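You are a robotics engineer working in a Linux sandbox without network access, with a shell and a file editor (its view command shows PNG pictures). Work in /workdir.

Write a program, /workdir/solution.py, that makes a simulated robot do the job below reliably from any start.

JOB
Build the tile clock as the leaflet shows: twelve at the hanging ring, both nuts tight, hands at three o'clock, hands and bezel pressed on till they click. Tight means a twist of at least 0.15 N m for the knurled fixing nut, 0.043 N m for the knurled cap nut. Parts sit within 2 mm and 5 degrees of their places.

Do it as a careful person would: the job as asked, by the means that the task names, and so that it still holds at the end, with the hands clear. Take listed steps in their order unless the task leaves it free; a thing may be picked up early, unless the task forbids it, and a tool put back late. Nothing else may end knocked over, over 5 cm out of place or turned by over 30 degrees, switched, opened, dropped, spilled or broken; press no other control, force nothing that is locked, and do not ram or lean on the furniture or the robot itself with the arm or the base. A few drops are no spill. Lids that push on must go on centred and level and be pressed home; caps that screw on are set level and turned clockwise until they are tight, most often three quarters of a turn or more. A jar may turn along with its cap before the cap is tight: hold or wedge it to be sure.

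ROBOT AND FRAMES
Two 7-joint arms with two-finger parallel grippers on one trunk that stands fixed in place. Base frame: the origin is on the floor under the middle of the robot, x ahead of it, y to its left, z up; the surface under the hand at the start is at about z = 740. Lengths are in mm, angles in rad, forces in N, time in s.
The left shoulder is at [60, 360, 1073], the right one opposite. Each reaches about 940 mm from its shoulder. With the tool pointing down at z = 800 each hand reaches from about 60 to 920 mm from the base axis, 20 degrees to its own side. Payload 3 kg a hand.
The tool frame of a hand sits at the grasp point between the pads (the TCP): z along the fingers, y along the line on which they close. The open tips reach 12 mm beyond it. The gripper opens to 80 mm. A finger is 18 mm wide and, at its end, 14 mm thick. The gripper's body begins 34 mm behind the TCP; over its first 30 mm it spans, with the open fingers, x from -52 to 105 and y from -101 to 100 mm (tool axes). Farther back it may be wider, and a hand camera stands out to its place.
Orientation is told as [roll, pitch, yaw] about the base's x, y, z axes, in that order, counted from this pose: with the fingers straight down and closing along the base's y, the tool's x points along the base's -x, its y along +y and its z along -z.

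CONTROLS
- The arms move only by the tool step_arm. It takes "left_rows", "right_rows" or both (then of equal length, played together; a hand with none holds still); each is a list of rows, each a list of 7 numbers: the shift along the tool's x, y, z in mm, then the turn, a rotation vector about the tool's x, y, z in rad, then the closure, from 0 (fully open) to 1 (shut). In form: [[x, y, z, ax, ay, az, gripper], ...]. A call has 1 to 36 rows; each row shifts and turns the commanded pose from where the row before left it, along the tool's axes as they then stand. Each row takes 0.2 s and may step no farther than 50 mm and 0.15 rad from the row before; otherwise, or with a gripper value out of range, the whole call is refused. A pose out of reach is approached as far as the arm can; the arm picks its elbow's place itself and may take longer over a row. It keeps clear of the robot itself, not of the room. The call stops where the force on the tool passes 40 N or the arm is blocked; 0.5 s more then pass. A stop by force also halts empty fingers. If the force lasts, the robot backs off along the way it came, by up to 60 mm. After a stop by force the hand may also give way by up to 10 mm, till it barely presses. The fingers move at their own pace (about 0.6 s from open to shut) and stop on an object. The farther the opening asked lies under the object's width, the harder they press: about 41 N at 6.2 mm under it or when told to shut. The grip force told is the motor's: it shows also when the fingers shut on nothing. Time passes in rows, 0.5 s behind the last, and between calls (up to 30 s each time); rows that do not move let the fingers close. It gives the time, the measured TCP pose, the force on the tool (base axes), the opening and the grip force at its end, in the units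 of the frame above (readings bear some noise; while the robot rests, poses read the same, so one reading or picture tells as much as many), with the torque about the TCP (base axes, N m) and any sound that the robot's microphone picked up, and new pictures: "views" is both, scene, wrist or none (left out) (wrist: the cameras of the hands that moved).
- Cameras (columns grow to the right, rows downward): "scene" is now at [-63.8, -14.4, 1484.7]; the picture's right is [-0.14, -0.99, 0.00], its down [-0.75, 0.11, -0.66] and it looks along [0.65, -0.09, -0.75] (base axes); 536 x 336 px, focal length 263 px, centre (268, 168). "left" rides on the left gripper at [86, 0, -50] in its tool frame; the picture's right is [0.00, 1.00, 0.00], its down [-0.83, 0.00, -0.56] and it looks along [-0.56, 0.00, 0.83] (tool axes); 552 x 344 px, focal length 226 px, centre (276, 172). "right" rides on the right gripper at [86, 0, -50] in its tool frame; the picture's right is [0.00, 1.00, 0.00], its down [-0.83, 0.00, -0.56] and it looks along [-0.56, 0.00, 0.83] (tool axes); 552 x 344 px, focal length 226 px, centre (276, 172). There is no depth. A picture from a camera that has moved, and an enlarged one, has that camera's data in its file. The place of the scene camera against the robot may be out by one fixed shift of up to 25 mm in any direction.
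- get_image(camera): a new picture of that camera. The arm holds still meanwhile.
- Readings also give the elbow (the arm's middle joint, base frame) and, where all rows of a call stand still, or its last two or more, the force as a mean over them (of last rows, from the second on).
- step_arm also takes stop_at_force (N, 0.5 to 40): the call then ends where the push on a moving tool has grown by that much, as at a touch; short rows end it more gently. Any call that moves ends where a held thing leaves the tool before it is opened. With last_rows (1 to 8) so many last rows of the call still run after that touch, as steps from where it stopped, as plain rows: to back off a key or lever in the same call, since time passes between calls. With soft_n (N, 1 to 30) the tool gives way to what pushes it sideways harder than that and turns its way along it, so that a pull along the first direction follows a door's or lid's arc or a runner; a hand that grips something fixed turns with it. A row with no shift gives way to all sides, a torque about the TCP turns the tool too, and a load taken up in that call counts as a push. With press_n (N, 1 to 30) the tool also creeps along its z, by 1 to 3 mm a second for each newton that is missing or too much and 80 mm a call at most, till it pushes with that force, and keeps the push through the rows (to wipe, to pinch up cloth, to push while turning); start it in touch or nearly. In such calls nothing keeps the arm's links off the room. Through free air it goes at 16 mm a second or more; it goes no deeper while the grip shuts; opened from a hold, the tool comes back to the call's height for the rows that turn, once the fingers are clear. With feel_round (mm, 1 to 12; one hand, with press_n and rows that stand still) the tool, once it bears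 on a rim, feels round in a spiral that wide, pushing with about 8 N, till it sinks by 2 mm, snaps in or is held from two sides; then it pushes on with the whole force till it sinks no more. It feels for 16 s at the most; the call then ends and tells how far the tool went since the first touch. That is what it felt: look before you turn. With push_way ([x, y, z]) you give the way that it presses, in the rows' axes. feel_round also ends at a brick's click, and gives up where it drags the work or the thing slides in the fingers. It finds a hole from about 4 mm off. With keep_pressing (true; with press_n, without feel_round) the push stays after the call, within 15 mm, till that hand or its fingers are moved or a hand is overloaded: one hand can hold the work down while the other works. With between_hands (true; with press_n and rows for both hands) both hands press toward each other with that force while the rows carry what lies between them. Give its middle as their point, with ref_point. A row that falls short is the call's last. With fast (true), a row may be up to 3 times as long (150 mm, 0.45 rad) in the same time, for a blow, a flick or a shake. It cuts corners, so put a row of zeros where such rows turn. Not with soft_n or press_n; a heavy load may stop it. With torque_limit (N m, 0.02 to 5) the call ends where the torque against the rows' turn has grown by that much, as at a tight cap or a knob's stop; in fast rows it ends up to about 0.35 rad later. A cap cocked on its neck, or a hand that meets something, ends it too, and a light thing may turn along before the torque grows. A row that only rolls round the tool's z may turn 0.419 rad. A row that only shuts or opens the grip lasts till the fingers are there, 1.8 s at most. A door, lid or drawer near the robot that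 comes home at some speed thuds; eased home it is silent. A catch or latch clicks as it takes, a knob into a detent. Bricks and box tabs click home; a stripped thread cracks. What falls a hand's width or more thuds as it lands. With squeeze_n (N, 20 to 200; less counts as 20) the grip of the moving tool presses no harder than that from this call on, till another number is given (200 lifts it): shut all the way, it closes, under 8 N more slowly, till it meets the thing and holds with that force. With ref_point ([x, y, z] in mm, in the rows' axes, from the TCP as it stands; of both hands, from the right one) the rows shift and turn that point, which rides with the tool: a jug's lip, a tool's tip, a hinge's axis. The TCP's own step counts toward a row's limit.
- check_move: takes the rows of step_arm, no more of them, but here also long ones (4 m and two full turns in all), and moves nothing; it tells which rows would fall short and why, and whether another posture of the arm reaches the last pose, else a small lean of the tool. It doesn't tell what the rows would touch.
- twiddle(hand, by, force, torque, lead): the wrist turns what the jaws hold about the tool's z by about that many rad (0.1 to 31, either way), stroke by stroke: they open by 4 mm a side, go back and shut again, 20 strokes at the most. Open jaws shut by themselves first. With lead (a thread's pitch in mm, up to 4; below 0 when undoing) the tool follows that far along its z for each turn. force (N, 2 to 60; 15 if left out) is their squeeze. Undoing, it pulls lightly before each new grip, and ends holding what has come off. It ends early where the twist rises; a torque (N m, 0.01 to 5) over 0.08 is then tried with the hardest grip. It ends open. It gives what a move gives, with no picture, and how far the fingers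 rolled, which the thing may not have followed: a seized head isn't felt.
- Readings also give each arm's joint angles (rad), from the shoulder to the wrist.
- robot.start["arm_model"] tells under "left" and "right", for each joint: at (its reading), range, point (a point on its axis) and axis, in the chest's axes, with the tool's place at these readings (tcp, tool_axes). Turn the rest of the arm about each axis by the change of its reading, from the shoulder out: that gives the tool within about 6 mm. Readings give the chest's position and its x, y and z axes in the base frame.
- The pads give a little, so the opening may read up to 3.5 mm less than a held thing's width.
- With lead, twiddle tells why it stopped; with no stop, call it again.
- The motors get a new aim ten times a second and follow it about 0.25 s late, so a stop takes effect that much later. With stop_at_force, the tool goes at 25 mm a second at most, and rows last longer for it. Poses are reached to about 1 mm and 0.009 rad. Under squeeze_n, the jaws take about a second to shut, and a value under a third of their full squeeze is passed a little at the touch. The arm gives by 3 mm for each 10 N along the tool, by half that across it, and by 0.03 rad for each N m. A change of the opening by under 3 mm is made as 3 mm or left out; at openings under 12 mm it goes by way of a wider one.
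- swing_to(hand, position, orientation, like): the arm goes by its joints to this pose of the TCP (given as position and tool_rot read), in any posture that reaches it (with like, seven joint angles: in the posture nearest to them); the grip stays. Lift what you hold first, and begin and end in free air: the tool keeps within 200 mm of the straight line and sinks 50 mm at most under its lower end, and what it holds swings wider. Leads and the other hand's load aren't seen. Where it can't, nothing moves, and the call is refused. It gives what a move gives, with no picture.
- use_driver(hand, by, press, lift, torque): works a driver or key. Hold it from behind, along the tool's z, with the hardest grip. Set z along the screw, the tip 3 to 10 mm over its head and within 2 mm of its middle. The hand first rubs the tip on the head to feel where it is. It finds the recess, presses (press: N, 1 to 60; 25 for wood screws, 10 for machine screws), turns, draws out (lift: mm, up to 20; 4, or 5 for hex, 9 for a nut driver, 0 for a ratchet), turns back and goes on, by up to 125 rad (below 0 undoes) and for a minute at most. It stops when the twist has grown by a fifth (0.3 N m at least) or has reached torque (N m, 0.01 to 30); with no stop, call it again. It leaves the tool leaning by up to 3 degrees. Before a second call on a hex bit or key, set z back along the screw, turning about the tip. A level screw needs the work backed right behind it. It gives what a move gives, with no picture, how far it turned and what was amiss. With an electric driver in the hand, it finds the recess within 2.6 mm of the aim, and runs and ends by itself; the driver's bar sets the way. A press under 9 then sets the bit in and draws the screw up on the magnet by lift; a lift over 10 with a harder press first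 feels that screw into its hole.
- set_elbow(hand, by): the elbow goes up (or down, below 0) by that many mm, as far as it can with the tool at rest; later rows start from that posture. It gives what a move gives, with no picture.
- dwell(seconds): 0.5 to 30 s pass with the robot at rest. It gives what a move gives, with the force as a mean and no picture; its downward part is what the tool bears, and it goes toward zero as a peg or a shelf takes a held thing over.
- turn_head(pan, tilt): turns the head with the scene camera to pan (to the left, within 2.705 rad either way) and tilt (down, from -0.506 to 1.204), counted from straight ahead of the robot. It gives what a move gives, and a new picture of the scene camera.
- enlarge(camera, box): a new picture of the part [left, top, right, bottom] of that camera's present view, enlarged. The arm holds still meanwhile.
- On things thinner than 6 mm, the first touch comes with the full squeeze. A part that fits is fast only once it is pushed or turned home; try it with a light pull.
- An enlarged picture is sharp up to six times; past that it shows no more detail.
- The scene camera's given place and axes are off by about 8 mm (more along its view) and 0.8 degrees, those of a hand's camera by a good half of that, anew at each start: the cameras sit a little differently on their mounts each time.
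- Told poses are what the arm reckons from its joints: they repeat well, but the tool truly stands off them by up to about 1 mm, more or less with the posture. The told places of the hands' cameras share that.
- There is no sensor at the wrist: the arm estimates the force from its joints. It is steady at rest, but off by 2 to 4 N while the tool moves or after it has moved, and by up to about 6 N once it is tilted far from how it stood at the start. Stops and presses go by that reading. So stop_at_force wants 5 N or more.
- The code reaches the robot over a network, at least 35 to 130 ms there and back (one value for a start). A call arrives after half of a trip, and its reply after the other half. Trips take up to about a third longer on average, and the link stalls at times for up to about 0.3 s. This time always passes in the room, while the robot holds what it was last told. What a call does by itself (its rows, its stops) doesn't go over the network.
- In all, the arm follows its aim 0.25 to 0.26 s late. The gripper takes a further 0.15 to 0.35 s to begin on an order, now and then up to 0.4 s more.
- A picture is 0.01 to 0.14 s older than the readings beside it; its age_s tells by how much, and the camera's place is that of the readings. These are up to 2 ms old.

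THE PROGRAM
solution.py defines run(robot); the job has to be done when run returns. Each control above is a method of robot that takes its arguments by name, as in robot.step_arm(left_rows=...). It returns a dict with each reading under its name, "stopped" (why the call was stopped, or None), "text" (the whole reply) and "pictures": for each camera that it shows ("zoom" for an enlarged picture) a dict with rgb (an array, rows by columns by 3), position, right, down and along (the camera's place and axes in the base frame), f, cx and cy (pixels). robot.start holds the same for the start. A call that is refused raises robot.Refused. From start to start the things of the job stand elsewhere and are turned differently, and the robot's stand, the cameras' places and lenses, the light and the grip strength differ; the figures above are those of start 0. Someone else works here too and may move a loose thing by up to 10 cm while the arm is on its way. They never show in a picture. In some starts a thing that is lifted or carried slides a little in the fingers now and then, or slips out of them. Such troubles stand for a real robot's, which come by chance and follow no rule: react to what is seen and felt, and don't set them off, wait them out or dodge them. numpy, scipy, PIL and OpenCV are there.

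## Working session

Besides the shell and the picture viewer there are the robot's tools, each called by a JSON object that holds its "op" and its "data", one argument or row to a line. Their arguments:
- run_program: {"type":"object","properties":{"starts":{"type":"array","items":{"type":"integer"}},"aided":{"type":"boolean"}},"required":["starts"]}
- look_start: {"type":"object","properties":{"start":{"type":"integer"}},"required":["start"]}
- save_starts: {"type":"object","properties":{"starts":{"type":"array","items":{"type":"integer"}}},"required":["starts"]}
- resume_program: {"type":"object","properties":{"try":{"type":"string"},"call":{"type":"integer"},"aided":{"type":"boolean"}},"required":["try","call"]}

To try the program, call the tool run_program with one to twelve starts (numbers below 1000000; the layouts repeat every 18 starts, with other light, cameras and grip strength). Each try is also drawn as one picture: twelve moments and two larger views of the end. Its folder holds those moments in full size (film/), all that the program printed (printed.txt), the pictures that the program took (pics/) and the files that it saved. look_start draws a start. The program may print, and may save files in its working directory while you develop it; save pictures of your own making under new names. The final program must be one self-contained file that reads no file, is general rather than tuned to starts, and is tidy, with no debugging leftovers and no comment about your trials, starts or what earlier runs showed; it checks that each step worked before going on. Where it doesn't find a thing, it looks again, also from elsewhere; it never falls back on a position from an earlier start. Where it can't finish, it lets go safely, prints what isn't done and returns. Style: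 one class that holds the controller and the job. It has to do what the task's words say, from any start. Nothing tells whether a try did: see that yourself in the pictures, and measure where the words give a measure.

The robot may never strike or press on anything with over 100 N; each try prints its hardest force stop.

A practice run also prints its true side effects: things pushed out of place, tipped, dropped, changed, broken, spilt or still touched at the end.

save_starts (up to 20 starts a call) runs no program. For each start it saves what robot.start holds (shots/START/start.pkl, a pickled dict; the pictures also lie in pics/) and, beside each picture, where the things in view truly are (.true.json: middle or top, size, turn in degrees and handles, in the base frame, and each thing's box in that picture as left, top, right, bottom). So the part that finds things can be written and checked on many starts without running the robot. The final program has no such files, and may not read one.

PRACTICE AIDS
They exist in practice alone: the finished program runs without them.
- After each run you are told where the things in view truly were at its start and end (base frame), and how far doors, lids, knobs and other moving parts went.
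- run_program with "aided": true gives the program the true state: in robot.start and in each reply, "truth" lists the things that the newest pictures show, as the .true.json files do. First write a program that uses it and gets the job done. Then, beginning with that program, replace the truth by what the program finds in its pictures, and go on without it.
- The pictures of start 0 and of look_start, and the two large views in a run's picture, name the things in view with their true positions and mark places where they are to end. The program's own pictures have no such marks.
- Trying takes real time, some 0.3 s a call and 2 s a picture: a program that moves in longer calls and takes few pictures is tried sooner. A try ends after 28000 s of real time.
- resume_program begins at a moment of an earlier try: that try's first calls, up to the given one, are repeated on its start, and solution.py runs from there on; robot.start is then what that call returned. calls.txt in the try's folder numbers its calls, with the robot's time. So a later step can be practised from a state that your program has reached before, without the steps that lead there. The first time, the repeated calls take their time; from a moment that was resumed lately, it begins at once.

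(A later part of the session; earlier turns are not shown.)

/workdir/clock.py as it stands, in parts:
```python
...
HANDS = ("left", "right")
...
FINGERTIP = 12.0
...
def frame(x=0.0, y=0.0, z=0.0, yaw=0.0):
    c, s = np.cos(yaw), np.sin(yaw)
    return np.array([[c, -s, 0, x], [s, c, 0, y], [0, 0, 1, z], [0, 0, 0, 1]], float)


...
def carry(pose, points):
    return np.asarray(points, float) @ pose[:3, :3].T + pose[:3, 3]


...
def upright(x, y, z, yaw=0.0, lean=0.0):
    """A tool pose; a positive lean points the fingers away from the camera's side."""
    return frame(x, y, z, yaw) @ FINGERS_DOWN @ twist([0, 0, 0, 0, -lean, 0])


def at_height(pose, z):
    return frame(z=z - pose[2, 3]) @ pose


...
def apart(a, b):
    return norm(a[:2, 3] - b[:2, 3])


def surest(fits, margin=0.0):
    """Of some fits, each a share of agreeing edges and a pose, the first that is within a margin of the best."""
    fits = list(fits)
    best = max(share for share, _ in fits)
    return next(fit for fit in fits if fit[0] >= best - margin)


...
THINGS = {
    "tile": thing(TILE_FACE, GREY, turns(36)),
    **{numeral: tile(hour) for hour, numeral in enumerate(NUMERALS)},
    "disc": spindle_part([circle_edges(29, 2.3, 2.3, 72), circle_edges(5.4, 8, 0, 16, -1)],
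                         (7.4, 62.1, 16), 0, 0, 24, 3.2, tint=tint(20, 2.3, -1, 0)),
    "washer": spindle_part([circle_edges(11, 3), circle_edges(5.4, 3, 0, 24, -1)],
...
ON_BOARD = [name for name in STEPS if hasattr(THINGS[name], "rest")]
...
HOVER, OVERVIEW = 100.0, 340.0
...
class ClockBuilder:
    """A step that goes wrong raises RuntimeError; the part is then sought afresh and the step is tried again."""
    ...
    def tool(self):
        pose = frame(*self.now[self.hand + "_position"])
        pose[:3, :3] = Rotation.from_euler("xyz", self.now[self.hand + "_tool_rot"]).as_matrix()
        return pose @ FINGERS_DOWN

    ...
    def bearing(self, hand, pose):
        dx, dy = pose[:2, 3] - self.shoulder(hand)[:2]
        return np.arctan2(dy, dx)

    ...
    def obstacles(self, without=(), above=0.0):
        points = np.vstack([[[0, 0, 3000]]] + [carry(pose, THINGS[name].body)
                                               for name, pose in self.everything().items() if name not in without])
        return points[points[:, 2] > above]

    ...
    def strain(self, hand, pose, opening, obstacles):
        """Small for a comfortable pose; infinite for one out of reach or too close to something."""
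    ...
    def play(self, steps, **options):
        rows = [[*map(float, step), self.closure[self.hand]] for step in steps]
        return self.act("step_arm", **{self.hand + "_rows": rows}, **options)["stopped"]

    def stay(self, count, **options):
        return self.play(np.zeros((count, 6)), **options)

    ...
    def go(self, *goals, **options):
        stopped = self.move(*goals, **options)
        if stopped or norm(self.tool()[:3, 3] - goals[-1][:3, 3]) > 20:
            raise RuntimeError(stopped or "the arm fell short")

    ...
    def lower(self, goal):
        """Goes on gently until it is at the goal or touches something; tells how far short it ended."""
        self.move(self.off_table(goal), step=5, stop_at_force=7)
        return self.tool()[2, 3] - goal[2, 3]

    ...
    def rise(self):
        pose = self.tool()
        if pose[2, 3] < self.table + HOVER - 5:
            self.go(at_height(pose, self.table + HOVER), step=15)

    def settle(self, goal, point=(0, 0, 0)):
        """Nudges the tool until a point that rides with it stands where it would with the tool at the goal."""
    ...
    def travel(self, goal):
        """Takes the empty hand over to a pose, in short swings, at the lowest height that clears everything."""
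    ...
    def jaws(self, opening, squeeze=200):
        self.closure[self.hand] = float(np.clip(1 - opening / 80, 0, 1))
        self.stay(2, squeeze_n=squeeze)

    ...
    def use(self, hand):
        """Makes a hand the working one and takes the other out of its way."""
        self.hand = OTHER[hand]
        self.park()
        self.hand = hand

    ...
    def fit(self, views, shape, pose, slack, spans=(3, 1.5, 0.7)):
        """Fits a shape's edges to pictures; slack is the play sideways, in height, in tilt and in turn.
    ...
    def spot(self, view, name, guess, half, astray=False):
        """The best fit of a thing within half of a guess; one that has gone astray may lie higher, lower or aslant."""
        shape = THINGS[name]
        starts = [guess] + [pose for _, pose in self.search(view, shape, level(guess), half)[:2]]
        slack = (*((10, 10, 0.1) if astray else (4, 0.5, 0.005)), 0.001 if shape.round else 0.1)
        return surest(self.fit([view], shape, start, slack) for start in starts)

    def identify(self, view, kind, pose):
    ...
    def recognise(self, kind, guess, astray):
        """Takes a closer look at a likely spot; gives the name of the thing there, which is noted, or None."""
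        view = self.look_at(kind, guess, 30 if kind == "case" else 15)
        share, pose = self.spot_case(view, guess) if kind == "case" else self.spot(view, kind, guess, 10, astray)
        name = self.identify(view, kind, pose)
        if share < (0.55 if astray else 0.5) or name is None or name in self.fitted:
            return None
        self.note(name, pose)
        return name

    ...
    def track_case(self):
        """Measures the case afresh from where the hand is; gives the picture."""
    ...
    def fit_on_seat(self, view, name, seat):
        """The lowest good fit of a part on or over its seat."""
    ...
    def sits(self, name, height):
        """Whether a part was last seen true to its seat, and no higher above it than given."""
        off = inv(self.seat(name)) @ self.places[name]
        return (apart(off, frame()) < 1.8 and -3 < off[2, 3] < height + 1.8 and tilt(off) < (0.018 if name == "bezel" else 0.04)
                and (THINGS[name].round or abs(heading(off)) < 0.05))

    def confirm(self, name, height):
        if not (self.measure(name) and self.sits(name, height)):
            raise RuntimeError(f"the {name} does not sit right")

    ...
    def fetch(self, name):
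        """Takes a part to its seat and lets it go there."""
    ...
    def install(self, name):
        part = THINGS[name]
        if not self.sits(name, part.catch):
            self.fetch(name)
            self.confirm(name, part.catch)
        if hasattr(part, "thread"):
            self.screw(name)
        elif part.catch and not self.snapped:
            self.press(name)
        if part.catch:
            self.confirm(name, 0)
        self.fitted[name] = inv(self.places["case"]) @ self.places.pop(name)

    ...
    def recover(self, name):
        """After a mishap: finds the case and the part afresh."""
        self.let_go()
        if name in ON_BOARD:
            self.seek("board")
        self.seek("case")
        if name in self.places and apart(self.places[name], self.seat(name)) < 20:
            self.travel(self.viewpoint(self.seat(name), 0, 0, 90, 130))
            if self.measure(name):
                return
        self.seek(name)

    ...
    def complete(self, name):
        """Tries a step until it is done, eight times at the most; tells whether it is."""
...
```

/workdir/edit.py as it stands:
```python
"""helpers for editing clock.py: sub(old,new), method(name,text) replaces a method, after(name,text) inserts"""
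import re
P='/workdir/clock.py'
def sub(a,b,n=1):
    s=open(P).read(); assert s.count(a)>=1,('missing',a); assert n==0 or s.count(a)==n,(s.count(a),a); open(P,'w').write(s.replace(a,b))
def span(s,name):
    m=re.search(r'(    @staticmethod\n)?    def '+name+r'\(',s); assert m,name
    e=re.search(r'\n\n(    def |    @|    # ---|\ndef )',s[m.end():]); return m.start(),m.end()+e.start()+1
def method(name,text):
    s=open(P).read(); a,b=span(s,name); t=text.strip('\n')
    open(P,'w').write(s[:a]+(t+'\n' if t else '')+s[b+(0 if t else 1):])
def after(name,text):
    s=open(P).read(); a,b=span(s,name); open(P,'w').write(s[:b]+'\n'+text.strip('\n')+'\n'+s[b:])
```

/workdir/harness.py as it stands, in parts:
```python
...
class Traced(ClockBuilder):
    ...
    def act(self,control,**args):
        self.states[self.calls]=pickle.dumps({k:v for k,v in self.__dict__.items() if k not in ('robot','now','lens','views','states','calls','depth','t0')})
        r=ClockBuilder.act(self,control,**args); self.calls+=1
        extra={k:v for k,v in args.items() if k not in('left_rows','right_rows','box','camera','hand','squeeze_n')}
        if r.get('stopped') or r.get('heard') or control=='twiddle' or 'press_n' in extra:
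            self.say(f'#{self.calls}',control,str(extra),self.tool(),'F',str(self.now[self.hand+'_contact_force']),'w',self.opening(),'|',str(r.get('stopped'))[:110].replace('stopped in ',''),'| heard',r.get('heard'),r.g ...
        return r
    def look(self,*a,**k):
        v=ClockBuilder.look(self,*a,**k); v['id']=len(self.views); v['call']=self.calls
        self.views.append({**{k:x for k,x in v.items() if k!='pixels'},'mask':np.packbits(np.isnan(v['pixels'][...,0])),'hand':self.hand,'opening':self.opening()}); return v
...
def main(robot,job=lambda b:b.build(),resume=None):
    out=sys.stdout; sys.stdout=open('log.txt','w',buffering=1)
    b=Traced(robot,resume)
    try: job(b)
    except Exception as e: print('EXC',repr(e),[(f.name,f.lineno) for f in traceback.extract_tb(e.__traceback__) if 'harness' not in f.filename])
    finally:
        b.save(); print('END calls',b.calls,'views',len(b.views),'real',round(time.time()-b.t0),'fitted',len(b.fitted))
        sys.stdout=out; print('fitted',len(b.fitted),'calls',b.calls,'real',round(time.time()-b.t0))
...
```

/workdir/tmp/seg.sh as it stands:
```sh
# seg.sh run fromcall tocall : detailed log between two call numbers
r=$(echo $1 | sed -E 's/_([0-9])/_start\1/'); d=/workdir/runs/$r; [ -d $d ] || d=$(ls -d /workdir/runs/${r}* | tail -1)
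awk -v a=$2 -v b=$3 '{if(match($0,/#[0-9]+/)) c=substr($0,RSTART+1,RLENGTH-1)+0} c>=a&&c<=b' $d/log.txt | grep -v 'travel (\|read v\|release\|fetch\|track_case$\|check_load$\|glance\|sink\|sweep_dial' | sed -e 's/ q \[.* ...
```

View /workdir/tmp/a.png

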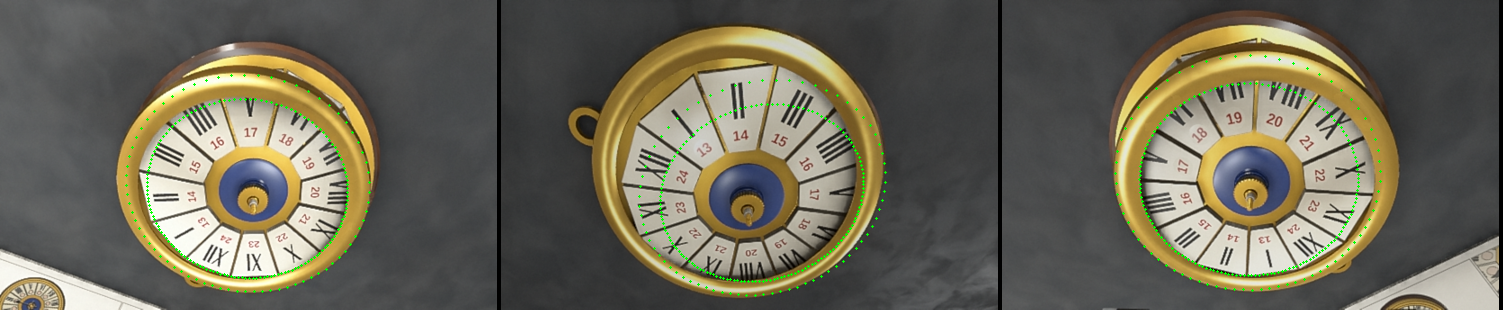

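```bash
cd /workdir && cat > tmp/e.py <<'E'
import sys; sys.path.insert(0,'/workdir')
from edit import *
sub('''        return surest(self.fit([view], shape, start, slack) for start in starts)
''','''        spans = (10, 5, 2.5, 1.2, 0.7) if astray and name == "bezel" else (3, 1.5, 0.7)
        return surest(self.fit([view], shape, start, slack, spans) for start in starts)
''')
E
python3 tmp/e.py; sed -i 's/gs\[:3\]/gs[:2]/; /^D=pickle/,$d' tmp/t7.py; python3 tmp/t7.py
```

```text
215 [('0.76', array([673.,  -5.])), ('0.40', array([716.,  46.])), ('0.39', array([743., -11.]))] 0.1s
  case 0.68 (673.3 -5.6 762.7|1.8|0.0 0.0)
  bezel 0.75 (676.3 -11.6 769.1|-0.0|0.0 0.0) 0.75 (684.7 -9.0 762.1|-0.1|1.2 5.1)
  bezel 0.73 (685.3 -5.6 754.1|-0.0|0.0 0.0) 0.75 (684.7 -9.0 762.1|-0.1|1.2 5.1)
  plan 2.1641424303379364 right (-95.0 0.0 16.5|90.0|0.0 0.0)
217 [('0.77', array([672.,  -6.])), ('0.43', array([680.,  60.])), ('0.41', array([686., -73.]))] 0.1s
  case 0.79 (673.0 -5.8 763.0|1.9|0.0 0.0)
  bezel 0.83 (679.0 -11.8 769.1|-0.0|0.0 0.0) 0.59 (678.9 -7.5 757.8|-0.0|3.4 1.3)
  bezel 0.53 (673.0 0.2 754.1|-0.0|0.0 0.0) 0.59 (678.9 -7.4 757.8|-0.0|3.4 1.4)
  plan inf left (95.0 0.0 16.5|-90.0|0.0 0.0)
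219 [('0.79', array([672.,  -5.])), ('0.40', array([689., -76.])), ('0.40', array([743., -14.]))] 0.1s
  case 0.66 (672.8 -5.3 762.8|1.7|0.0 0.0)
  bezel 0.69 (684.8 -11.3 754.1|-0.0|0.0 0.0) 0.86 (684.5 -8.5 761.6|-0.1|1.2 4.9)
  bezel 0.64 (675.8 -5.3 769.1|-0.0|0.0 0.0) 0.44 (676.4 -4.0 762.8|-0.0|-1.4 -0.8)
  plan 0.7911611550435478 right (-95.0 0.0 16.5|90.0|0.0 0.0)
221 [('0.72', array([672.,  -6.])), ('0.40', array([688., -77.])), ('0.39', array([734., -24.]))] 0.3s
```

```bash
cd /workdir && ls runs/046_start11; cat runs/046_start11/printed.txt | cut -c1-400 | head; grep -h -A12 "screw fixing nut" runs/046_start11/log.txt | cut -c1-260; for s in 7 8 9 10 11 13 14; do echo == $s; grep -h "twiddle" runs/046_start$s/log.txt | sed -E 's/.*(\| [^|]*)\| heard (.*)/\1 \2/' | cut -c1-90 | tr '\n' ';' | sed 's/| None None//g'; echo; done
```

```text
calls.txt
film
film.png
log.txt
pics
printed.txt
solution.py
states.pkl
views.pkl
fitted 19 calls 727 real 2133
  #481 t596 r922 L screw fixing nut
   travel (564.8 -67.7 839.0|-16.6|-0.1 -0.0) err [ 0.23 -0.11 -0.19] q [ 0.69  0.64  0.01  1.77 -0.01  0.73  0.42]
   lower (564.6 -67.6 796.1|-16.5|0.0 0.0) -> -0.62
   settle (564.5 -67.4 795.6|-16.7|0.4 0.2) err [-0.07  0.19 -0.52] q [ 0.7   0.73  0.01  1.75 -0.02  0.67  0.42]
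   #488 twiddle {'by': 7.4, 'lead': 1.5, 'force': 20, 'torque': 0.15} (564.9 -67.7 794.5|-80.2|-0.0 0.3) F [1.2, -1.1, -0.9] w 35.80 | None | heard None 7.40
   settle (564.8 -67.4 794.5|-16.7|0.1 -0.1) err [0.23 0.19 0.15] q [ 0.67  0.73  0.04  1.75 -0.04  0.66  0.44]
   #490 twiddle {'by': 7.4, 'lead': 1.5, 'force': 20, 'torque': 0.15} (564.8 -67.6 793.2|-80.7|-0.6 0.1) F [-0.3, -2.9, -0.3] w 35.80 | None | heard None 7.40
   settle (564.3 -67.3 792.1|-16.5|0.0 -0.3) err [-0.27  0.29 -0.49] q [ 0.66  0.73  0.04  1.75 -0.05  0.65  0.45]
   #493 twiddle {'by': 7.4, 'lead': 1.5, 'force': 20, 'torque': 0.15} (564.6 -67.4 791.2|-80.5|0.6 0.3) F [0.6, -4.7, 2.6] w 35.80 | None | heard None 7.40
   settle (564.8 -67.7 791.2|-16.4|0.1 0.1) err [ 0.23 -0.11  0.38] q [ 0.65  0.74  0.06  1.74 -0.06  0.66  0.46]
   #495 twiddle {'by': 7.4, 'lead': 1.5, 'force': 20, 'torque': 0.15} (564.2 -67.7 789.9|-80.4|-0.5 -0.1) F [0.0, -2.4, 0.4] w 36.70 | None | heard None 7.40
   settle (564.1 -67.3 789.2|-16.7|0.2 0.1) err [-0.47  0.29  0.15] q [ 0.65  0.74  0.05  1.75 -0.06  0.66  0.45]
   #499 twiddle {'by': 7.4, 'lead': 1.5, 'force': 20, 'torque': 0.15} (564.2 -67.1 787.8|-80.5|0.1 -0.0) F [-0.6, -4.2, 0.0] w 35.80 | None | heard None 7.40
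== 7
| None  None 7.40;| None  None 7.40;| None  None 7.40;| None  None 7.40;| None  None 7.40;| the twist at the wrist rose to the torque asked for  None 1.12;| None  None 7.40;| None  None 7.40;| None  None 7.40;| None  None 7.40;| None  None 7.40;| the twist at the wrist rose to the torque asked for  None 0.87;
== 8
| None  None 7.40;| None  None 7.40;| None  None 7.40;| None  None 7.40;| None  None 7.40;| the twist at the wrist rose to the torque asked for  None 1.12;| the twist at the wrist rose to the torque asked for  None 0.16;| None  None 7.40;| None  None 7.40;| None  None 7.40;| None  None 7.40;| None  None 7.40;| the twist at the wrist rose to the torque asked for  None 0.96;
== 9
| None  None 7.40;| None  None 7.40;| None  None 7.40;| None  None 7.40;| None  None 7.40;| the twist at the wrist rose to the torque asked for  None 0.72;| None  None 7.40;| None  None 7.40;| None  None 7.40;| None  None 7.40;| None  None 7.40;| the twist at the wrist rose to the torque asked for  None 0.63;
== 10
| None  None 7.40;| None  None 7.40;| None  None 7.40;| None  None 7.40;| None  None 7.40;| the twist at the wrist rose to the torque asked for  None 1.12;| None  None 7.40;| None  None 7.40;| None  None 7.40;| None  None 7.40;| None  None 7.40;| the twist at the wrist rose to the torque asked for  None 0.73;
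== 11
| None  None 7.40;| None  None 7.40;| None  None 7.40;| None  None 7.40;| None  None 7.40;| the twist at the wrist rose to the torque asked for  None 0.73;| None  None 7.40;| None  None 7.40;| None  None 7.40;| None  None 7.40;| None  None 7.40;| the twist at the wrist rose to the torque asked for  None 0.58;
== 13
| None  None 7.40;| None  None 7.40;| None  None 7.40;| None  None 7.40;| None  None 7.40;| the twist at the wrist rose to the torque asked for  None 1.13;| None  None 7.40;| None  None 7.40;| None  None 7.40;| None  None 7.40;| None  None 7.40;| the twist at the wrist rose to the torque asked for  None 0.45;
== 14
| None  None 7.40;| None  None 7.40;| None  None 7.40;| None  None 7.40;| None  None 7.40;| the twist at the wrist rose to the torque asked for  None 1.12;| None  None 7.40;| None  None 7.40;| None  None 7.40;| None  None 7.40;| None  None 7.40;| the twist at the wrist rose to the torque asked for  None 0.98;
```

```bash
cd /workdir && cat tmp/x.py; grep -h -A4 "recognise bezel" runs/046_start*/log.txt | grep -E "fit .* bezel" | awk '{print $4}' | sort -n | tr '\n' ' '; echo; for s in 2 7 8 9 10 11 12 13 14 15 16 17; do echo -n "$s: grip "; grep -h " held " runs/046_start$s/log.txt | grep -v step_arm | head -3 | awk '{printf "%s ",$NF}'; echo; done; grep -h -B1 "left the tool" runs/046_start*/log.txt | grep -E "^ *#[0-9]+ step_arm" | grep -v "row 1 " | cut -c1-130
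```

```text
from harness import *
def truth(b,pts=None,m=2,words=('bezel',)):
    got={}
    class P:
        def __getattr__(s,n):
            def f(**k):
                r=getattr(R,n)(**k); got['r']=r; return r
            return f
    R=b.robot; b.robot=P()
    try: b.look(pts,m)
    finally: b.robot=R
    T=got['r'].get('truth',[])
    print('truth n',len(T),[{k:v for k,v in t.items() if k not in('box','size')} for t in T if any(w in t['name'] for w in words)])
def truth2(b,words=('bezel',),pan=-1.75,tilt=0.7):
    r=b.act('turn_head',pan=pan,tilt=tilt); T=r.get('truth',[])
    print('truth n',len(T),[{k:v for k,v in t.items() if k not in('box','size','name')} for t in T if any(w in t['name'] for w in words)])
0.05 0.06 0.06 0.08 0.08 0.08 0.08 0.09 0.10 0.11 0.11 0.11 0.11 0.11 0.12 0.12 0.12 0.12 0.12 0.13 0.13 0.13 0.14 0.14 0.14 0.14 0.14 0.14 0.14 0.16 0.16 0.17 0.17 0.20 0.20 0.21 0.21 0.21 0.22 0.23 0.25 0.25 0.26 0.28 0.29 0.29 0.30 0.31 0.31 0.31 0.33 0.33 0.33 0.33 0.33 0.33 0.34 0.34 0.34 0.35 0.81 0.81 0.83 0.83 0.88 0.90 0.90 0.91 0.91 0.92 0.92 0.93 0.93 0.94 0.94 0.94 0.94 0.94 0.94 0.95 0.95 0.95 0.95 
2: grip 33.60 33.40 33.20 
7: grip 43.10 43.10 43.00 
8: grip 28.70 29.20 29.00 
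9: grip 25.10 25.50 24.70 
10: grip 44.10 44.20 44.10 
11: grip 32.50 33.20 33.10 
12: grip 30.10 30.20 29.90 
13: grip 24.40 23.40 23.80 
14: grip 37.30 37.20 37.20 
15: grip 32.90 33.10 32.90 
16: grip 36.80 37.20 37.10 
17: grip 43.40 43.40 43.20 
     #295 step_arm {} (425.2 11.3 782.1|32.0|-0.2 -0.0) F [0.1, -1.0, -0.7] w 15.90 | row 8 (right hand): the held thing left the 
     #168 step_arm {} (698.7 -191.0 773.3|128.9|0.2 0.1) F [-0.2, -0.9, -0.4] w 22.50 | row 5 (right hand): the held thing left th
    #266 step_arm {} (599.3 -163.9 767.2|102.7|0.3 -0.1) F [-1.7, 0.0, 0.4] w 39.00 | row 2 (right hand): the held thing left the 
      #436 step_arm {} (400.0 0.4 765.9|179.7|0.5 -0.2) F [-0.4, 0.0, 0.9] w 20.20 | row 21 (right hand): the held thing left the 
     #770 step_arm {} (588.3 -4.0 852.4|91.3|-0.3 0.1) F [-0.6, -0.8, 0.4] w 0.00 | row 4 (right hand): the held thing left the to
     #114 step_arm {} (617.4 12.5 787.7|-118.3|-0.1 0.3) F [-0.7, -0.5, -0.2] w 5.50 | row 9 (left hand): the held thing left the 
     #319 step_arm {} (570.0 -237.3 779.1|63.6|-0.1 -0.2) F [-0.7, -1.0, 0.0] w 16.30 | row 7 (right hand): the held thing left th
     #565 step_arm {} (633.0 220.5 781.7|-28.1|0.1 -0.0) F [-0.6, 0.0, -0.9] w 0.00 | row 7 (left hand): the held thing left the t
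     #738 step_arm {} (640.7 125.4 782.7|-0.0|0.3 0.3) F [-1.4, 0.6, 1.1] w 0.00 | row 14 (left hand): the held thing left the too
     #348 step_arm {} (633.3 -253.9 774.7|113.9|-0.2 0.3) F [0.0, -0.2, -0.6] w 38.70 | row 6 (right hand): the held thing left th
    #607 step_arm {} (424.1 239.7 768.1|-176.6|0.2 0.0) F [-0.2, 1.2, 0.4] w 38.70 | row 2 (left hand): the held thing left the to
     #143 step_arm {} (617.1 -80.2 803.9|-8.3|-0.1 -0.1) F [-0.1, -1.3, -0.2] w 0.00 | row 22 (left hand): the held thing left the
     #665 step_arm {} (596.3 115.3 786.1|-5.4|0.2 0.2) F [0.5, 0.8, 0.5] w 0.00 | row 14 (left hand): the held thing left the tool
     #231 step_arm {} (568.3 -363.6 766.3|92.9|0.1 0.6) F [-1.8, -0.6, -0.1] w 19.80 | row 7 (right hand): the held thing left the
```

```bash
cd /workdir && cat > tmp/e.py <<'E'
import sys; sys.path.insert(0,'/workdir')
from edit import *
sub('''        if share < (0.55 if astray else 0.5) or name is None''','''        if share < (0.68 if kind == "bezel" else 0.55 if astray else 0.5) or name is None''')
method('measure','''
    def measure(self, name, least):
        """Looks for a part on its seat or above it; tells whether the least share of its edges show, and notes its pose."""
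        part = THINGS[name]
        self.rise()
        self.track_case()
        seat = self.seat(name)
        view = self.look(np.vstack([carry(frame(z=lift) @ seat, part.edges[:, :3]) for lift in (0, part.entry)]), 6)
        share, pose = self.fit_on_seat(view, name, seat)
        if share > least:
            self.places[name] = pose
        return share > least
''')
sub("if not (self.measure(name) and self.sits(name, height)):","if not (self.measure(name, 0.4) and self.sits(name, height)):")
sub("            if self.measure(name):\n","            if self.measure(name, 0.5 if name in ON_BOARD else 0.68):\n")
after('fetch','''
    def true_up(self, name):
        """Shifts a ring that lies a little off its seat across, between jaws that close on where its wall belongs."""
        part = THINGS[name]
        dx, dy = (inv(self.places["case"]) @ self.places[name])[:2, 3]
        touches = [frame(yaw=np.arctan2(dy, dx) + side) @ upright(95, 0, FINGERTIP + 11.5, yaw)
                   for side in turns(2) for yaw in (-np.pi / 2, np.pi / 2)]
        around, opening = self.obstacles([name, "case", *self.fitted]), part.width + 20
        hand, touch = min(product(HANDS, touches),
                          key=lambda option: self.strain(option[0], self.seat(name) @ option[1], opening, around))
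        self.use(hand)
        self.jaws(opening)
        self.travel(at_height(self.seat(name) @ touch, self.table + HOVER))
        self.track_case()
        if self.lower(self.seat(name) @ touch) > 3:
            raise RuntimeError(f"something is in the way over the {name}")
        self.settle(self.seat(name) @ touch)
        self.jaws(part.width + 0.7)
        self.jaws(opening)
''')
sub('''            self.fetch(name)
            self.confirm(name, part.catch)
''','''            if name == "bezel" and apart(self.places[name], self.seat(name)) < 6:
                self.true_up(name)
            else:
                self.fetch(name)
            self.confirm(name, part.catch)
''')
E
python3 tmp/e.py; cat > solution.py <<'E'
import sys; sys.path.insert(0,'/workdir')
from harness import *
def nut(b,tag):
    r=b.robot.get_image(camera=b.hand); b.calls+=1
    print('TRUTH',tag,[(t.get('middle'),t.get('turn') or t.get('yaw')) for t in r.get('truth',[]) if 'fixing' in t['name']], b.now[b.hand+'_grasp_force'])
def job(b):
    name='fixing nut'; b.use('left'); b.jaws(34)
    seat=b.seat(name); b.travel(upright(*seat[:2,3],b.table+HOVER,b.bearing('left',seat)-np.pi/4+1.2)); b.track_case(); seat=b.seat(name)
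    goal=upright(*seat[:2,3],seat[2,3]+13,b.bearing('left',seat)-np.pi/4+1.2)
    r=b.robot.get_image(camera='left'); b.calls+=1; print([t for t in r.get('truth',[]) if 'nut' in t['name']])
    b.lower(goal); b.settle(goal); nut(b,'start')
    def undo():
        b.go(goal,step=10); b.settle(goal); b.jaws(0); g=b.now['left_grasp_force']; b.play([[0,0,0,0,0,-0.1]]*9); b.jaws(34); b.go(goal,step=10); b.settle(goal)
        b.jaws(0); b.play([[0,0,0,0,0,-0.1]]*5); b.jaws(34); b.go(goal,step=10); b.settle(goal); nut(b,'undone %.1f'%g)
    def tw(T):
        r=b.act('twiddle',hand='left',by=4,lead=1.5,force=20,torque=T); b.closure['left']=1-b.opening()/80; nut(b,'twiddle %.2f %s'%(T,r['stopped']))
    for T in (0.03,0.06,0.1,0.15,0.2,0.35):
        undo(); tw(T)
    undo(); tw(0.03)
    for s in (20,24,28,200):
        b.go(goal,step=10); b.settle(goal); b.jaws(0,s); g=b.now['left_grasp_force']; b.play([[0,0,0,0,0,0.08]]*32); b.jaws(34); nut(b,'roll %d %.1f'%(s,g))
    b.rise()
    pick=ClockBuilder.pick
    def off(self,n,g):
        Traced.pick0(self,n,g); self.held=frame(3.5)@self.held
    Traced.pick0=Traced.pick; Traced.pick=off
    b.complete('bezel')
def run(robot): main(robot,job,resume=('040_4',554))
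E
python3 -c "import solution"
```

```text
(no output)
```

{"op": "resume_program", "data": {
  "try": "040_start4",
  "call": 554,
  "aided": true
}}

```text
start 4: the program ran to its end; ended at 1234 s after 220 calls; force stops 0; side effects: none; picture: runs/047_start4/film.png
truly, at the start (base frame, mm): round walnut clock case middle [665.0, -48.0, 770.0], turned -89.0 degrees; hour one tile middle [475.0, -174.0, 745.0], turned 21.0 degrees; hour two tile middle [397.0, -302.0, 745.0], turned 85.0 degrees; hour three tile middle [622.0, 119.0, 745.0], turned 172.0 degrees; hour four tile middle [621.0, -230.0, 745.0], turned -86.0 degrees; hour five tile middle [734.0, -388.0, 745.0], turned -8.0 degrees; hour six tile middle [695.0, 102.0, 745.0], turned -96.0 degrees; hour seven tile middle [735.0, -215.0, 745.0], turned -110.0 degrees; hour eight tile middle [747.0, 184.0, 745.0], turned -123.0 degrees; hour nine tile middle [640.0, -314.0, 745.0], turned -36.0 degrees; hour ten tile middle [507.0, 159.0, 745.0], turned 39.0 degrees; hour eleven tile middle [418.0, 46.0, 745.0], turned 33.0 degrees; hour twelve tile middle [647.0, 199.0, 745.0], turned -86.0 degrees; blue centre disc middle [595.0, 330.0, 760.0], turned -92.0 degrees; thick steel washer middle [585.0, 268.0, 758.0], turned -92.0 degrees; knurled fixing nut middle [633.0, 266.0, 757.0], turned -92.0 degrees
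truly, at the end (base frame, mm): round walnut clock case middle [664.0, -47.0, 770.0], turned -89.0 degrees; hour one tile middle [705.0, -79.0, 765.0], turned -119.0 degrees; hour two tile middle [682.0, -103.0, 765.0], turned -148.0 degrees; hour three tile middle [650.0, -112.0, 765.0], turned -179.0 degrees; hour four tile middle [617.0, -104.0, 765.0], turned 151.0 degrees; hour five tile middle [593.0, -81.0, 765.0], turned 121.0 degrees; hour six tile middle [584.0, -49.0, 765.0], turned 91.0 degrees; hour seven tile middle [591.0, -17.0, 765.0], turned 61.0 degrees; hour eight tile middle [615.0, 8.0, 765.0], turned 32.0 degrees; hour nine tile middle [647.0, 17.0, 765.0], turned 2.0 degrees; hour ten tile middle [679.0, 9.0, 765.0], turned -29.0 degrees; hour eleven tile middle [703.0, -14.0, 765.0], turned -59.0 degrees; hour twelve tile middle [713.0, -46.0, 765.0], turned -89.0 degrees; blue centre disc middle [649.0, -48.0, 768.0], turned -156.0 degrees; thick steel washer middle [649.0, -48.0, 773.0], turned -116.0 degrees; knurled fixing nut middle [648.0, -48.0, 778.0], turned -123.0 degrees
fitted 16 calls 774 real 795
```

```bash
cd /workdir; grep -E "TRUTH|name" runs/047_start4/log.txt | cut -c1-330; bash tmp/seg.sh 047 705 800 130 | grep -v "^fit\|identify" | tail -50
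```

```text
[{'name': 'round walnut clock case', 'centre': [664.0, -47.0, 770.0], 'size': [212.0, 244.0, 61.0], 'yaw': -88.0, 'tilt': 0, 'foot_top_z': [740.0, 801.0]}, {'name': 'knurled fixing nut', 'centre': [648.0, -48.0, 778.0], 'size': [24.0, 24.0, 7.0], 'yaw': -123.0, 'tilt': 0, 'foot_top_z': [775.0, 782.0]}]
TRUTH start [(None, -123.0)] 0.1
TRUTH undone 34.1 [(None, -70.0)] 0.0
TRUTH twiddle 0.03 the twist at the wrist rose to the torque asked for [(None, -93.0)] 0.1
TRUTH undone 33.8 [(None, -12.0)] 0.1
TRUTH twiddle 0.06 the twist at the wrist rose to the torque asked for [(None, -102.0)] 0.0
TRUTH undone 34.2 [(None, -22.0)] 0.0
TRUTH twiddle 0.10 the twist at the wrist rose to the torque asked for [(None, -115.0)] 0.1
TRUTH undone 34.5 [(None, -35.0)] 0.0
TRUTH twiddle 0.15 the twist at the wrist rose to the torque asked for [(None, -115.0)] 0.1
TRUTH undone 33.8 [(None, -35.0)] 0.1
TRUTH twiddle 0.20 None [(None, -117.0)] 0.0
TRUTH undone 34.5 [(None, -37.0)] 0.1
TRUTH twiddle 0.35 None [(None, -116.0)] 0.1
TRUTH undone 33.9 [(None, -36.0)] 0.0
TRUTH twiddle 0.03 the twist at the wrist rose to the torque asked for [(None, -49.0)] 0.0
TRUTH roll 20 19.2 [(None, -116.0)] 0.1
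TRUTH roll 24 22.2 [(None, -118.0)] 0.0
TRUTH roll 28 26.3 [(None, -120.0)] 0.0
TRUTH roll 200 33.8 [(None, -123.0)] 0.0
#727 stop (554.9 -47.3 782.2|91.7|0.1 -0.2) F [0.6, -0.4, -0.5] w 17.40 | None 
lower (554.0 -47.3 774.0|91.7|0.2 -0.2) -> 8.18
#728 stop (554.7 -47.4 782.1|91.7|0.1 -0.2) F [0.2, -0.3, 0.4] w 17.40 | None 
lower (554.9 -47.3 774.0|91.7|0.1 -0.2) -> 8.08
#729 t1180 r707 R confirm bezel 1.20
#729 t1180 r707 R measure bezel 0.40
#732 t1182 r710 R fit_on_seat v5 bezel (648.5 -47.8 759.5|1.8|0.0 0.0)
-> [0.95 (649.7 -44.7 761.2|1.8|-1.4 0.5)]
-> True
sits bezel False (1.3 3.0 1.6|0.0|-1.4 0.5)
!! confirm the bezel does not sit right (554.0 -47.5 839.3|91.7|0.1 -0.2) [0.236, 0.487, 0.325, 2.084, -0.258, 0.607, -0.862] 
bezel: the bezel does not sit right
#732 t1182 r710 R recover bezel
#732 t1182 r710 R let_go
#734 t1185 r713 R seek case
#737 t1189 r718 R scan [case] False None
#738 t1189 r719 R recognise case (648.1 -47.5 763.7|-0.0|0.0 0.0) False
-> case
-> []
#740 t1192 r723 R measure bezel 0.68
#742 t1192 r724 R fit_on_seat v9 bezel (648.6 -47.8 759.5|1.6|0.0 0.0)
-> [0.95 (649.5 -44.9 762.0|1.6|-1.3 0.6)]
-> True
#742 t1192 r725 R install bezel
sits bezel False (0.9 2.8 2.5|0.0|-1.3 0.6)
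#742 t1192 r725 R true_up bezel
lower (621.5 -138.7 783.5|-16.3|0.0 0.0) -> -0.51
settle (620.9 -139.0 784.2|-16.4|-0.0 0.1) err [-0.61 -0.29  0.69]
#752 t1204 r739 R confirm bezel 1.20
#752 t1204 r739 R measure bezel 0.40
#755 t1205 r741 R fit_on_seat v12 bezel (648.3 -47.6 759.8|1.7|0.0 0.0)
-> [0.92 (648.5 -47.7 760.7|1.7|0.2 -0.2)]
-> True
sits bezel True (0.1 -0.1 0.9|0.0|0.2 -0.2)
#755 t1205 r741 R press bezel
lower (648.3 -142.6 802.8|90.0|0.0 0.0) -> 0.40
settle (648.5 -142.7 803.2|90.0|0.1 0.0) err [ 0.16 -0.12  0.4 ]
lower (648.3 -142.6 788.8|90.0|0.0 0.0) -> 1.10
lower (648.3 47.4 802.8|-90.0|0.0 0.0) -> 0.10
settle (648.3 47.6 802.9|-90.1|0.2 -0.2) err [-0.04  0.18  0.1 ]
#765 stop (648.4 47.2 789.0|-90.1|0.2 -0.2) F [-0.1, -1.2, 0.4] w 0.00 | None 
lower (648.3 47.4 788.8|-90.0|0.0 0.0) -> 0.20
#766 step_arm {'press_n': 12} (648.0 47.1 788.1|-90.1|0.2 -0.2) F [-4.4, 1.6, 12.3] w 0.00 | None | heard snap 
#772 t1234 r794 L confirm bezel 0
#772 t1234 r794 L measure bezel 0.40
#774 t1234 r795 L fit_on_seat v14 bezel (648.2 -47.7 759.7|1.1|0.0 0.0)
-> [0.90 (647.7 -48.1 760.6|1.1|0.2 -0.1)]
-> True
sits bezel True (-0.5 -0.4 0.9|0.0|0.2 -0.1)
END calls 774 views 15 real 795 fitted 16
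```

```bash
cd /workdir; cat > solution.py <<'E'
import sys; sys.path.insert(0,'/workdir')
from harness import *
def job(b):
    def yaw():
        r=b.robot.get_image(camera=b.hand); b.calls+=1
        return [t['yaw'] for t in r.get('truth',[]) if 'fixing' in t['name']]
    tz=lambda: b.now['left_ft_torque'][2]
    name='fixing nut'; b.use('left'); b.jaws(34)
    seat=b.seat(name); b.travel(upright(*seat[:2,3],b.table+HOVER,b.bearing('left',seat)-np.pi/4+1.2)); b.track_case(); seat=b.seat(name)
    goal=upright(*seat[:2,3],seat[2,3]+13,b.bearing('left',seat)-np.pi/4+1.2)
    b.lower(goal); b.settle(goal)
    for s in (20,200):
        b.go(goal,step=10); b.settle(goal); o=[]
        for k in range(7):
            b.jaws(0,s); t0=tz(); g=b.now['left_grasp_force']; b.play([[0,0,0,0,0,0.08]]*4); t1=tz(); b.stay(3); t2=tz(); b.jaws(34); t3=tz(); o.append((t0,t1,t2,t3))
        print('RES squeeze',s,g,yaw()); print('RES',np.array(o).T.round(3).tolist())
    for rate,n in ((0.2,12),(0.41,6),(0.41,6),(0.41,6)):
        b.go(goal,step=10); b.settle(goal); b.jaws(0); b.play([[0,0,0,0,0,rate]]*n); t=tz(); b.jaws(34); print('RES rate',rate,t,tz(),yaw())
    def undo():
        b.go(goal,step=10); b.settle(goal); b.jaws(0); b.play([[0,0,0,0,0,-0.1]]*12); b.jaws(34); b.go(goal,step=10); b.settle(goal)
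    undo(); print('RES undone',yaw())
    b.jaws(0); b.play([[0,0,0,0,0,0.1]]*20); b.jaws(34); print('RES redone',yaw())
    for lim in (0.12,0.16,0.2,0.24,0.28,0.32):
        undo(); y=yaw(); b.jaws(0); st=b.play([[0,0,0,0,0,0.04]]*36,torque_limit=lim); t=tz(); b.jaws(34); print('RES limit',lim,y,str(st)[:60],t,tz(),yaw())
    b.rise()
def run(robot): main(robot,job,resume=('040_4',554))
E
python3 -c "import solution"
```

```text
(no output)
```

{"op": "resume_program", "data": {
  "try": "040_start4",
  "call": 554,
  "aided": true
}}

```text
start 4: the program ran to its end; ended at 1104 s after 172 calls; force stops 0; side effects: none; picture: runs/048_start4/film.png
truly, at the start (base frame, mm): round walnut clock case middle [665.0, -48.0, 770.0], turned -89.0 degrees; hour one tile middle [475.0, -174.0, 745.0], turned 21.0 degrees; hour two tile middle [397.0, -302.0, 745.0], turned 85.0 degrees; hour three tile middle [622.0, 119.0, 745.0], turned 172.0 degrees; hour four tile middle [621.0, -230.0, 745.0], turned -86.0 degrees; hour five tile middle [734.0, -388.0, 745.0], turned -8.0 degrees; hour six tile middle [695.0, 102.0, 745.0], turned -96.0 degrees; hour seven tile middle [735.0, -215.0, 745.0], turned -110.0 degrees; hour eight tile middle [747.0, 184.0, 745.0], turned -123.0 degrees; hour nine tile middle [640.0, -314.0, 745.0], turned -36.0 degrees; hour ten tile middle [507.0, 159.0, 745.0], turned 39.0 degrees; hour eleven tile middle [418.0, 46.0, 745.0], turned 33.0 degrees; hour twelve tile middle [647.0, 199.0, 745.0], turned -86.0 degrees; blue centre disc middle [595.0, 330.0, 760.0], turned -92.0 degrees; thick steel washer middle [585.0, 268.0, 758.0], turned -92.0 degrees; knurled fixing nut middle [633.0, 266.0, 757.0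], turned -92.0 degrees
truly, at the end (base frame, mm): round walnut clock case middle [665.0, -47.0, 770.0], turned -88.0 degrees; hour one tile middle [706.0, -79.0, 765.0], turned -119.0 degrees; hour two tile middle [683.0, -103.0, 765.0], turned -148.0 degrees; hour three tile middle [651.0, -112.0, 765.0], turned -179.0 degrees; hour four tile middle [618.0, -104.0, 765.0], turned 151.0 degrees; hour five tile middle [594.0, -81.0, 765.0], turned 121.0 degrees; hour six tile middle [584.0, -49.0, 765.0], turned 92.0 degrees; hour seven tile middle [592.0, -17.0, 765.0], turned 61.0 degrees; hour eight tile middle [615.0, 7.0, 765.0], turned 32.0 degrees; hour nine tile middle [647.0, 17.0, 765.0], turned 1.0 degrees; hour ten tile middle [679.0, 9.0, 765.0], turned -29.0 degrees; hour eleven tile middle [704.0, -14.0, 765.0], turned -59.0 degrees; hour twelve tile middle [713.0, -46.0, 765.0], turned -89.0 degrees; blue centre disc middle [649.0, -47.0, 768.0], turned -155.0 degrees; thick steel washer middle [649.0, -48.0, 773.0], turned -114.0 degrees; knurled fixing nut middle [649.0, -48.0, 778.0], turned -116.0 degrees
fitted 15 calls 726 real 531
```

```bash
cd /workdir; grep -E "RES|EXC" runs/048_start4/log.txt | cut -c1-330
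```

```text
RES squeeze 20 18.3 [-124.0]
RES [[-0.01, 0.0, 0.01, 0.0, -0.06, -0.14, -0.01], [0.14, 0.12, -0.01, 0.01, -0.08, 0.04, 0.02], [0.07, 0.04, -0.1, -0.08, -0.12, 0.0, -0.02], [0.08, 0.04, -0.04, -0.1, -0.07, 0.01, -0.06]]
RES squeeze 200 33.5 [-125.0]
RES [[0.04, -0.1, 0.13, -0.12, 0.01, -0.11, 0.06], [0.02, 0.2, 0.17, 0.15, 0.03, 0.23, 0.0], [-0.05, 0.09, -0.05, 0.02, -0.03, 0.1, -0.06], [-0.13, 0.18, -0.07, -0.11, 0.02, 0.01, -0.06]]
RES rate 0.2 0.21 -0.03 [-126.0]
RES rate 0.41 -0.11 -0.13 [-126.0]
RES rate 0.41 -0.05 -0.12 [-126.0]
RES rate 0.41 0.02 -0.07 [-126.0]
RES undone [-126.0]
RES redone [-126.0]
RES limit 0.12 [-126.0] stopped in row 5 (left hand): the torque grew by the amount  -0.19 -0.13 [-125.0]
RES limit 0.16 [-125.0] stopped in row 3 (left hand): the torque grew by the amount  -0.27 0.02 [-124.0]
RES limit 0.2 [-82.0] stopped in row 3 (left hand): the torque grew by the amount  -0.03 0.0 [-86.0]
RES limit 0.24 [-17.0] None 0.04 -0.01 [-100.0]
RES limit 0.28 [-31.0] None 0.02 -0.07 [-109.0]
RES limit 0.32 [-45.0] stopped in row 33 (left hand): the torque grew by the amount -0.14 0.02 [-116.0]
```

```bash
cd /workdir; cat > solution.py <<'E'
import sys; sys.path.insert(0,'/workdir')
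from harness import *
def job(b):
    name='fixing nut'; b.use('left'); b.jaws(34)
    seat=b.seat(name); b.travel(upright(*seat[:2,3],b.table+HOVER,b.bearing('left',seat)-np.pi/4+1.2)); b.track_case(); seat=b.seat(name)
    goal=upright(*seat[:2,3],seat[2,3]+15.5,b.bearing('left',seat)-np.pi/4+1.2)
    b.lower(goal); b.settle(goal)
    for s,lims in ((20,(8,12,16,20,26)),(200,(16,21,26,31,37))):
        for lim in lims:
            b.go(goal,step=10); b.settle(goal); b.jaws(0,s); g=b.now['left_grasp_force']; z=b.tool()[2,3]; f0=b.now['left_contact_force'][2]
            st=b.play([[0,0,1,0,0,0]]*11,stop_at_force=lim); print('RES',g,lim,str(st)[:60],'sank %.1f'%(z-b.tool()[2,3]),f0,b.now['left_contact_force'][2],b.opening()); b.jaws(34)
            if not st: break
    b.rise()
def run(robot): main(robot,job,resume=('040_4',554))
E
python3 -c "import solution"
```

```text
(no output)
```

{"op": "resume_program", "data": {
  "try": "040_start4",
  "call": 554
}}

```text
start 4: the program ran to its end; ended at 900 s after 47 calls; force stops 0; side effects: none; picture: runs/049_start4/film.png
truly, at the start (base frame, mm): round walnut clock case middle [665.0, -48.0, 770.0], turned -89.0 degrees; hour one tile middle [475.0, -174.0, 745.0], turned 21.0 degrees; hour two tile middle [397.0, -302.0, 745.0], turned 85.0 degrees; hour three tile middle [622.0, 119.0, 745.0], turned 172.0 degrees; hour four tile middle [621.0, -230.0, 745.0], turned -86.0 degrees; hour five tile middle [734.0, -388.0, 745.0], turned -8.0 degrees; hour six tile middle [695.0, 102.0, 745.0], turned -96.0 degrees; hour seven tile middle [735.0, -215.0, 745.0], turned -110.0 degrees; hour eight tile middle [747.0, 184.0, 745.0], turned -123.0 degrees; hour nine tile middle [640.0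, -314.0, 745.0], turned -36.0 degrees; hour ten tile middle [507.0, 159.0, 745.0], turned 39.0 degrees; hour eleven tile middle [418.0, 46.0, 745.0], turned 33.0 degrees; hour twelve tile middle [647.0, 199.0, 745.0], turned -86.0 degrees; blue centre disc middle [595.0, 330.0, 760.0], turned -92.0 degrees; thick steel washer middle [585.0, 268.0, 758.0], turned -92.0 degrees; knurled fixing nut middle [633.0, 266.0, 757.0], turned -92.0 degrees
truly, at the end (base frame, mm): round walnut clock case middle [665.0, -47.0, 770.0], turned -88.0 degrees; hour one tile middle [706.0, -79.0, 765.0], turned -119.0 degrees; hour two tile middle [683.0, -103.0, 765.0], turned -148.0 degrees; hour three tile middle [651.0, -112.0, 765.0], turned -178.0 degrees; hour four tile middle [618.0, -105.0, 765.0], turned 151.0 degrees; hour five tile middle [594.0, -82.0, 765.0], turned 122.0 degrees; hour six tile middle [584.0, -50.0, 765.0], turned 92.0 degrees; hour seven tile middle [592.0, -17.0, 765.0], turned 62.0 degrees; hour eight tile middle [615.0, 7.0, 765.0], turned 32.0 degrees; hour nine tile middle [647.0, 17.0, 765.0], turned 1.0 degrees; hour ten tile middle [679.0, 9.0, 765.0], turned -29.0 degrees; hour eleven tile middle [704.0, -14.0, 765.0], turned -59.0 degrees; hour twelve tile middle [713.0, -46.0, 765.0], turned -89.0 degrees; blue centre disc middle [649.0, -48.0, 768.0], turned -155.0 degrees; thick steel washer middle [649.0, -48.0, 773.0], turned -113.0 degrees; knurled fixing nut middle [649.0, -48.0, 778.0], turned -123.0 degrees
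fitted 15 calls 601 real 110
```

```bash
cd /workdir; grep -E "RES|EXC" runs/049_start4/log.txt | cut -c1-330
```

```text
RES 17.8 8 stopped in row 5 (left hand): the force on the tool changed  sank 0.0 -1.1 -1.5 22.8
RES 19.0 12 stopped in row 11 (left hand): the force on the tool changed sank 3.2 0.5 -1.0 22.8
RES 17.9 16 stopped in row 11 (left hand): the force on the tool changed sank 3.0 -1.9 -1.0 22.9
RES 18.2 20 None sank 3.3 -1.7 11.5 22.8
RES 33.6 16 stopped in row 9 (left hand): the force on the tool changed  sank 0.1 -0.4 -0.9 22.4
RES 34.1 21 None sank 2.9 -0.2 13.4 22.5
```

```bash
cd /workdir; cat > solution.py <<'E'
import sys; sys.path.insert(0,'/workdir')
from harness import *
def job(b):
    def yaw():
        r=b.robot.get_image(camera=b.hand); b.calls+=1
        return [t['yaw'] for t in r.get('truth',[]) if 'fixing' in t['name'] or 'case' in t['name']]
    name='fixing nut'; b.use('left'); b.jaws(34)
    seat=b.seat(name); b.travel(upright(*seat[:2,3],b.table+HOVER,b.bearing('left',seat)-np.pi/4+1.2)); b.track_case(); seat=b.seat(name)
    goal=upright(*seat[:2,3],seat[2,3]+13,b.bearing('left',seat)-np.pi/4+1.2)
    b.lower(goal)
    def back(g=goal): b.go(g,step=10); b.settle(g)
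    def undo():
        back(); b.jaws(0); b.play([[0,0,0,0,0,-0.1]]*14); b.jaws(34); back(); print('RES undone',yaw())
    undo()
    b.jaws(0,20); g=b.now['left_grasp_force']; b.play([[0,0,0,0,0,0.08]]*32); b.jaws(34); print('RES slow',g,yaw())
    for k in range(2):
        back(); b.jaws(0,20); b.play([[0,0,0,0,0,0.41]]*6); b.jaws(34); print('RES fast',yaw())
    for k in range(2):
        back(); b.jaws(0,20); b.play([[0,0,0,0,0,0.41*s] for s in (1,1,1,0,1,1,1)],fast=True) if k else b.play([[0,0,0,0,0,0.15*s] for s in (1,1,0,0)*8]); b.jaws(34); print('RES jerky',yaw())
    top=frame(z=9)@goal
    for force,w in ((20,17),(30,17),(30,21)):
        back(top); b.jaws(w); b.lower(frame(z=-5)@top); st=b.play([[0]*6]*6+[[0,0,0,0,0,0.1]]*14,press_n=force); f=b.now['left_contact_force']; z=b.tool()[2,3]-seat[2,3]-12
        b.go(at_height(b.tool(),top[2,3]+3)); b.jaws(34); print('RES top',force,w,st,f,'%.1f'%z,yaw())
    b.rise()
def run(robot): main(robot,job,resume=('040_4',554))
E
python3 -c "import solution"
```

```text
(no output)
```

{"op": "resume_program", "data": {
  "try": "040_start4",
  "call": 554,
  "aided": true
}}

```text
start 4: the program ran to its end; ended at 966 s after 80 calls; force stops 1, the hardest at 40 N; side effects: none; picture: runs/050_start4/film.png
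truly, at the start (base frame, mm): round walnut clock case middle [665.0, -48.0, 770.0], turned -89.0 degrees; hour one tile middle [475.0, -174.0, 745.0], turned 21.0 degrees; hour two tile middle [397.0, -302.0, 745.0], turned 85.0 degrees; hour three tile middle [622.0, 119.0, 745.0], turned 172.0 degrees; hour four tile middle [621.0, -230.0, 745.0], turned -86.0 degrees; hour five tile middle [734.0, -388.0, 745.0], turned -8.0 degrees; hour six tile middle [695.0, 102.0, 745.0], turned -96.0 degrees; hour seven tile middle [735.0, -215.0, 745.0], turned -110.0 degrees; hour eight tile middle [747.0, 184.0, 745.0], turned -123.0 degrees; hour nine tile middle [640.0, -314.0, 745.0], turned -36.0 degrees; hour ten tile middle [507.0, 159.0, 745.0], turned 39.0 degrees; hour eleven tile middle [418.0, 46.0, 745.0], turned 33.0 degrees; hour twelve tile middle [647.0, 199.0, 745.0], turned -86.0 degrees; blue centre disc middle [595.0, 330.0, 760.0], turned -92.0 degrees; thick steel washer middle [585.0, 268.0, 758.0], turned -92.0 degrees; knurled fixing nut middle [633.0, 266.0, 757.0], turned -92.0 degrees
truly, at the end (base frame, mm): round walnut clock case middle [665.0, -47.0, 770.0], turned -89.0 degrees; hour one tile middle [706.0, -79.0, 765.0], turned -119.0 degrees; hour two tile middle [683.0, -103.0, 765.0], turned -148.0 degrees; hour three tile middle [651.0, -112.0, 765.0], turned -179.0 degrees; hour four tile middle [618.0, -104.0, 765.0], turned 151.0 degrees; hour five tile middle [594.0, -81.0, 765.0], turned 122.0 degrees; hour six tile middle [584.0, -49.0, 765.0], turned 91.0 degrees; hour seven tile middle [592.0, -17.0, 765.0], turned 61.0 degrees; hour eight tile middle [615.0, 8.0, 765.0], turned 32.0 degrees; hour nine tile middle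 [647.0, 17.0, 765.0], turned 1.0 degrees; hour ten tile middle [680.0, 10.0, 765.0], turned -29.0 degrees; hour eleven tile middle [704.0, -14.0, 765.0], turned -59.0 degrees; hour twelve tile middle [713.0, -46.0, 765.0], turned -89.0 degrees; blue centre disc middle [649.0, -47.0, 768.0], turned -156.0 degrees; thick steel washer middle [649.0, -48.0, 773.0], turned -115.0 degrees; knurled fixing nut middle [649.0, -48.0, 778.0], turned -120.0 degrees
fitted 15 calls 634 real 237
```

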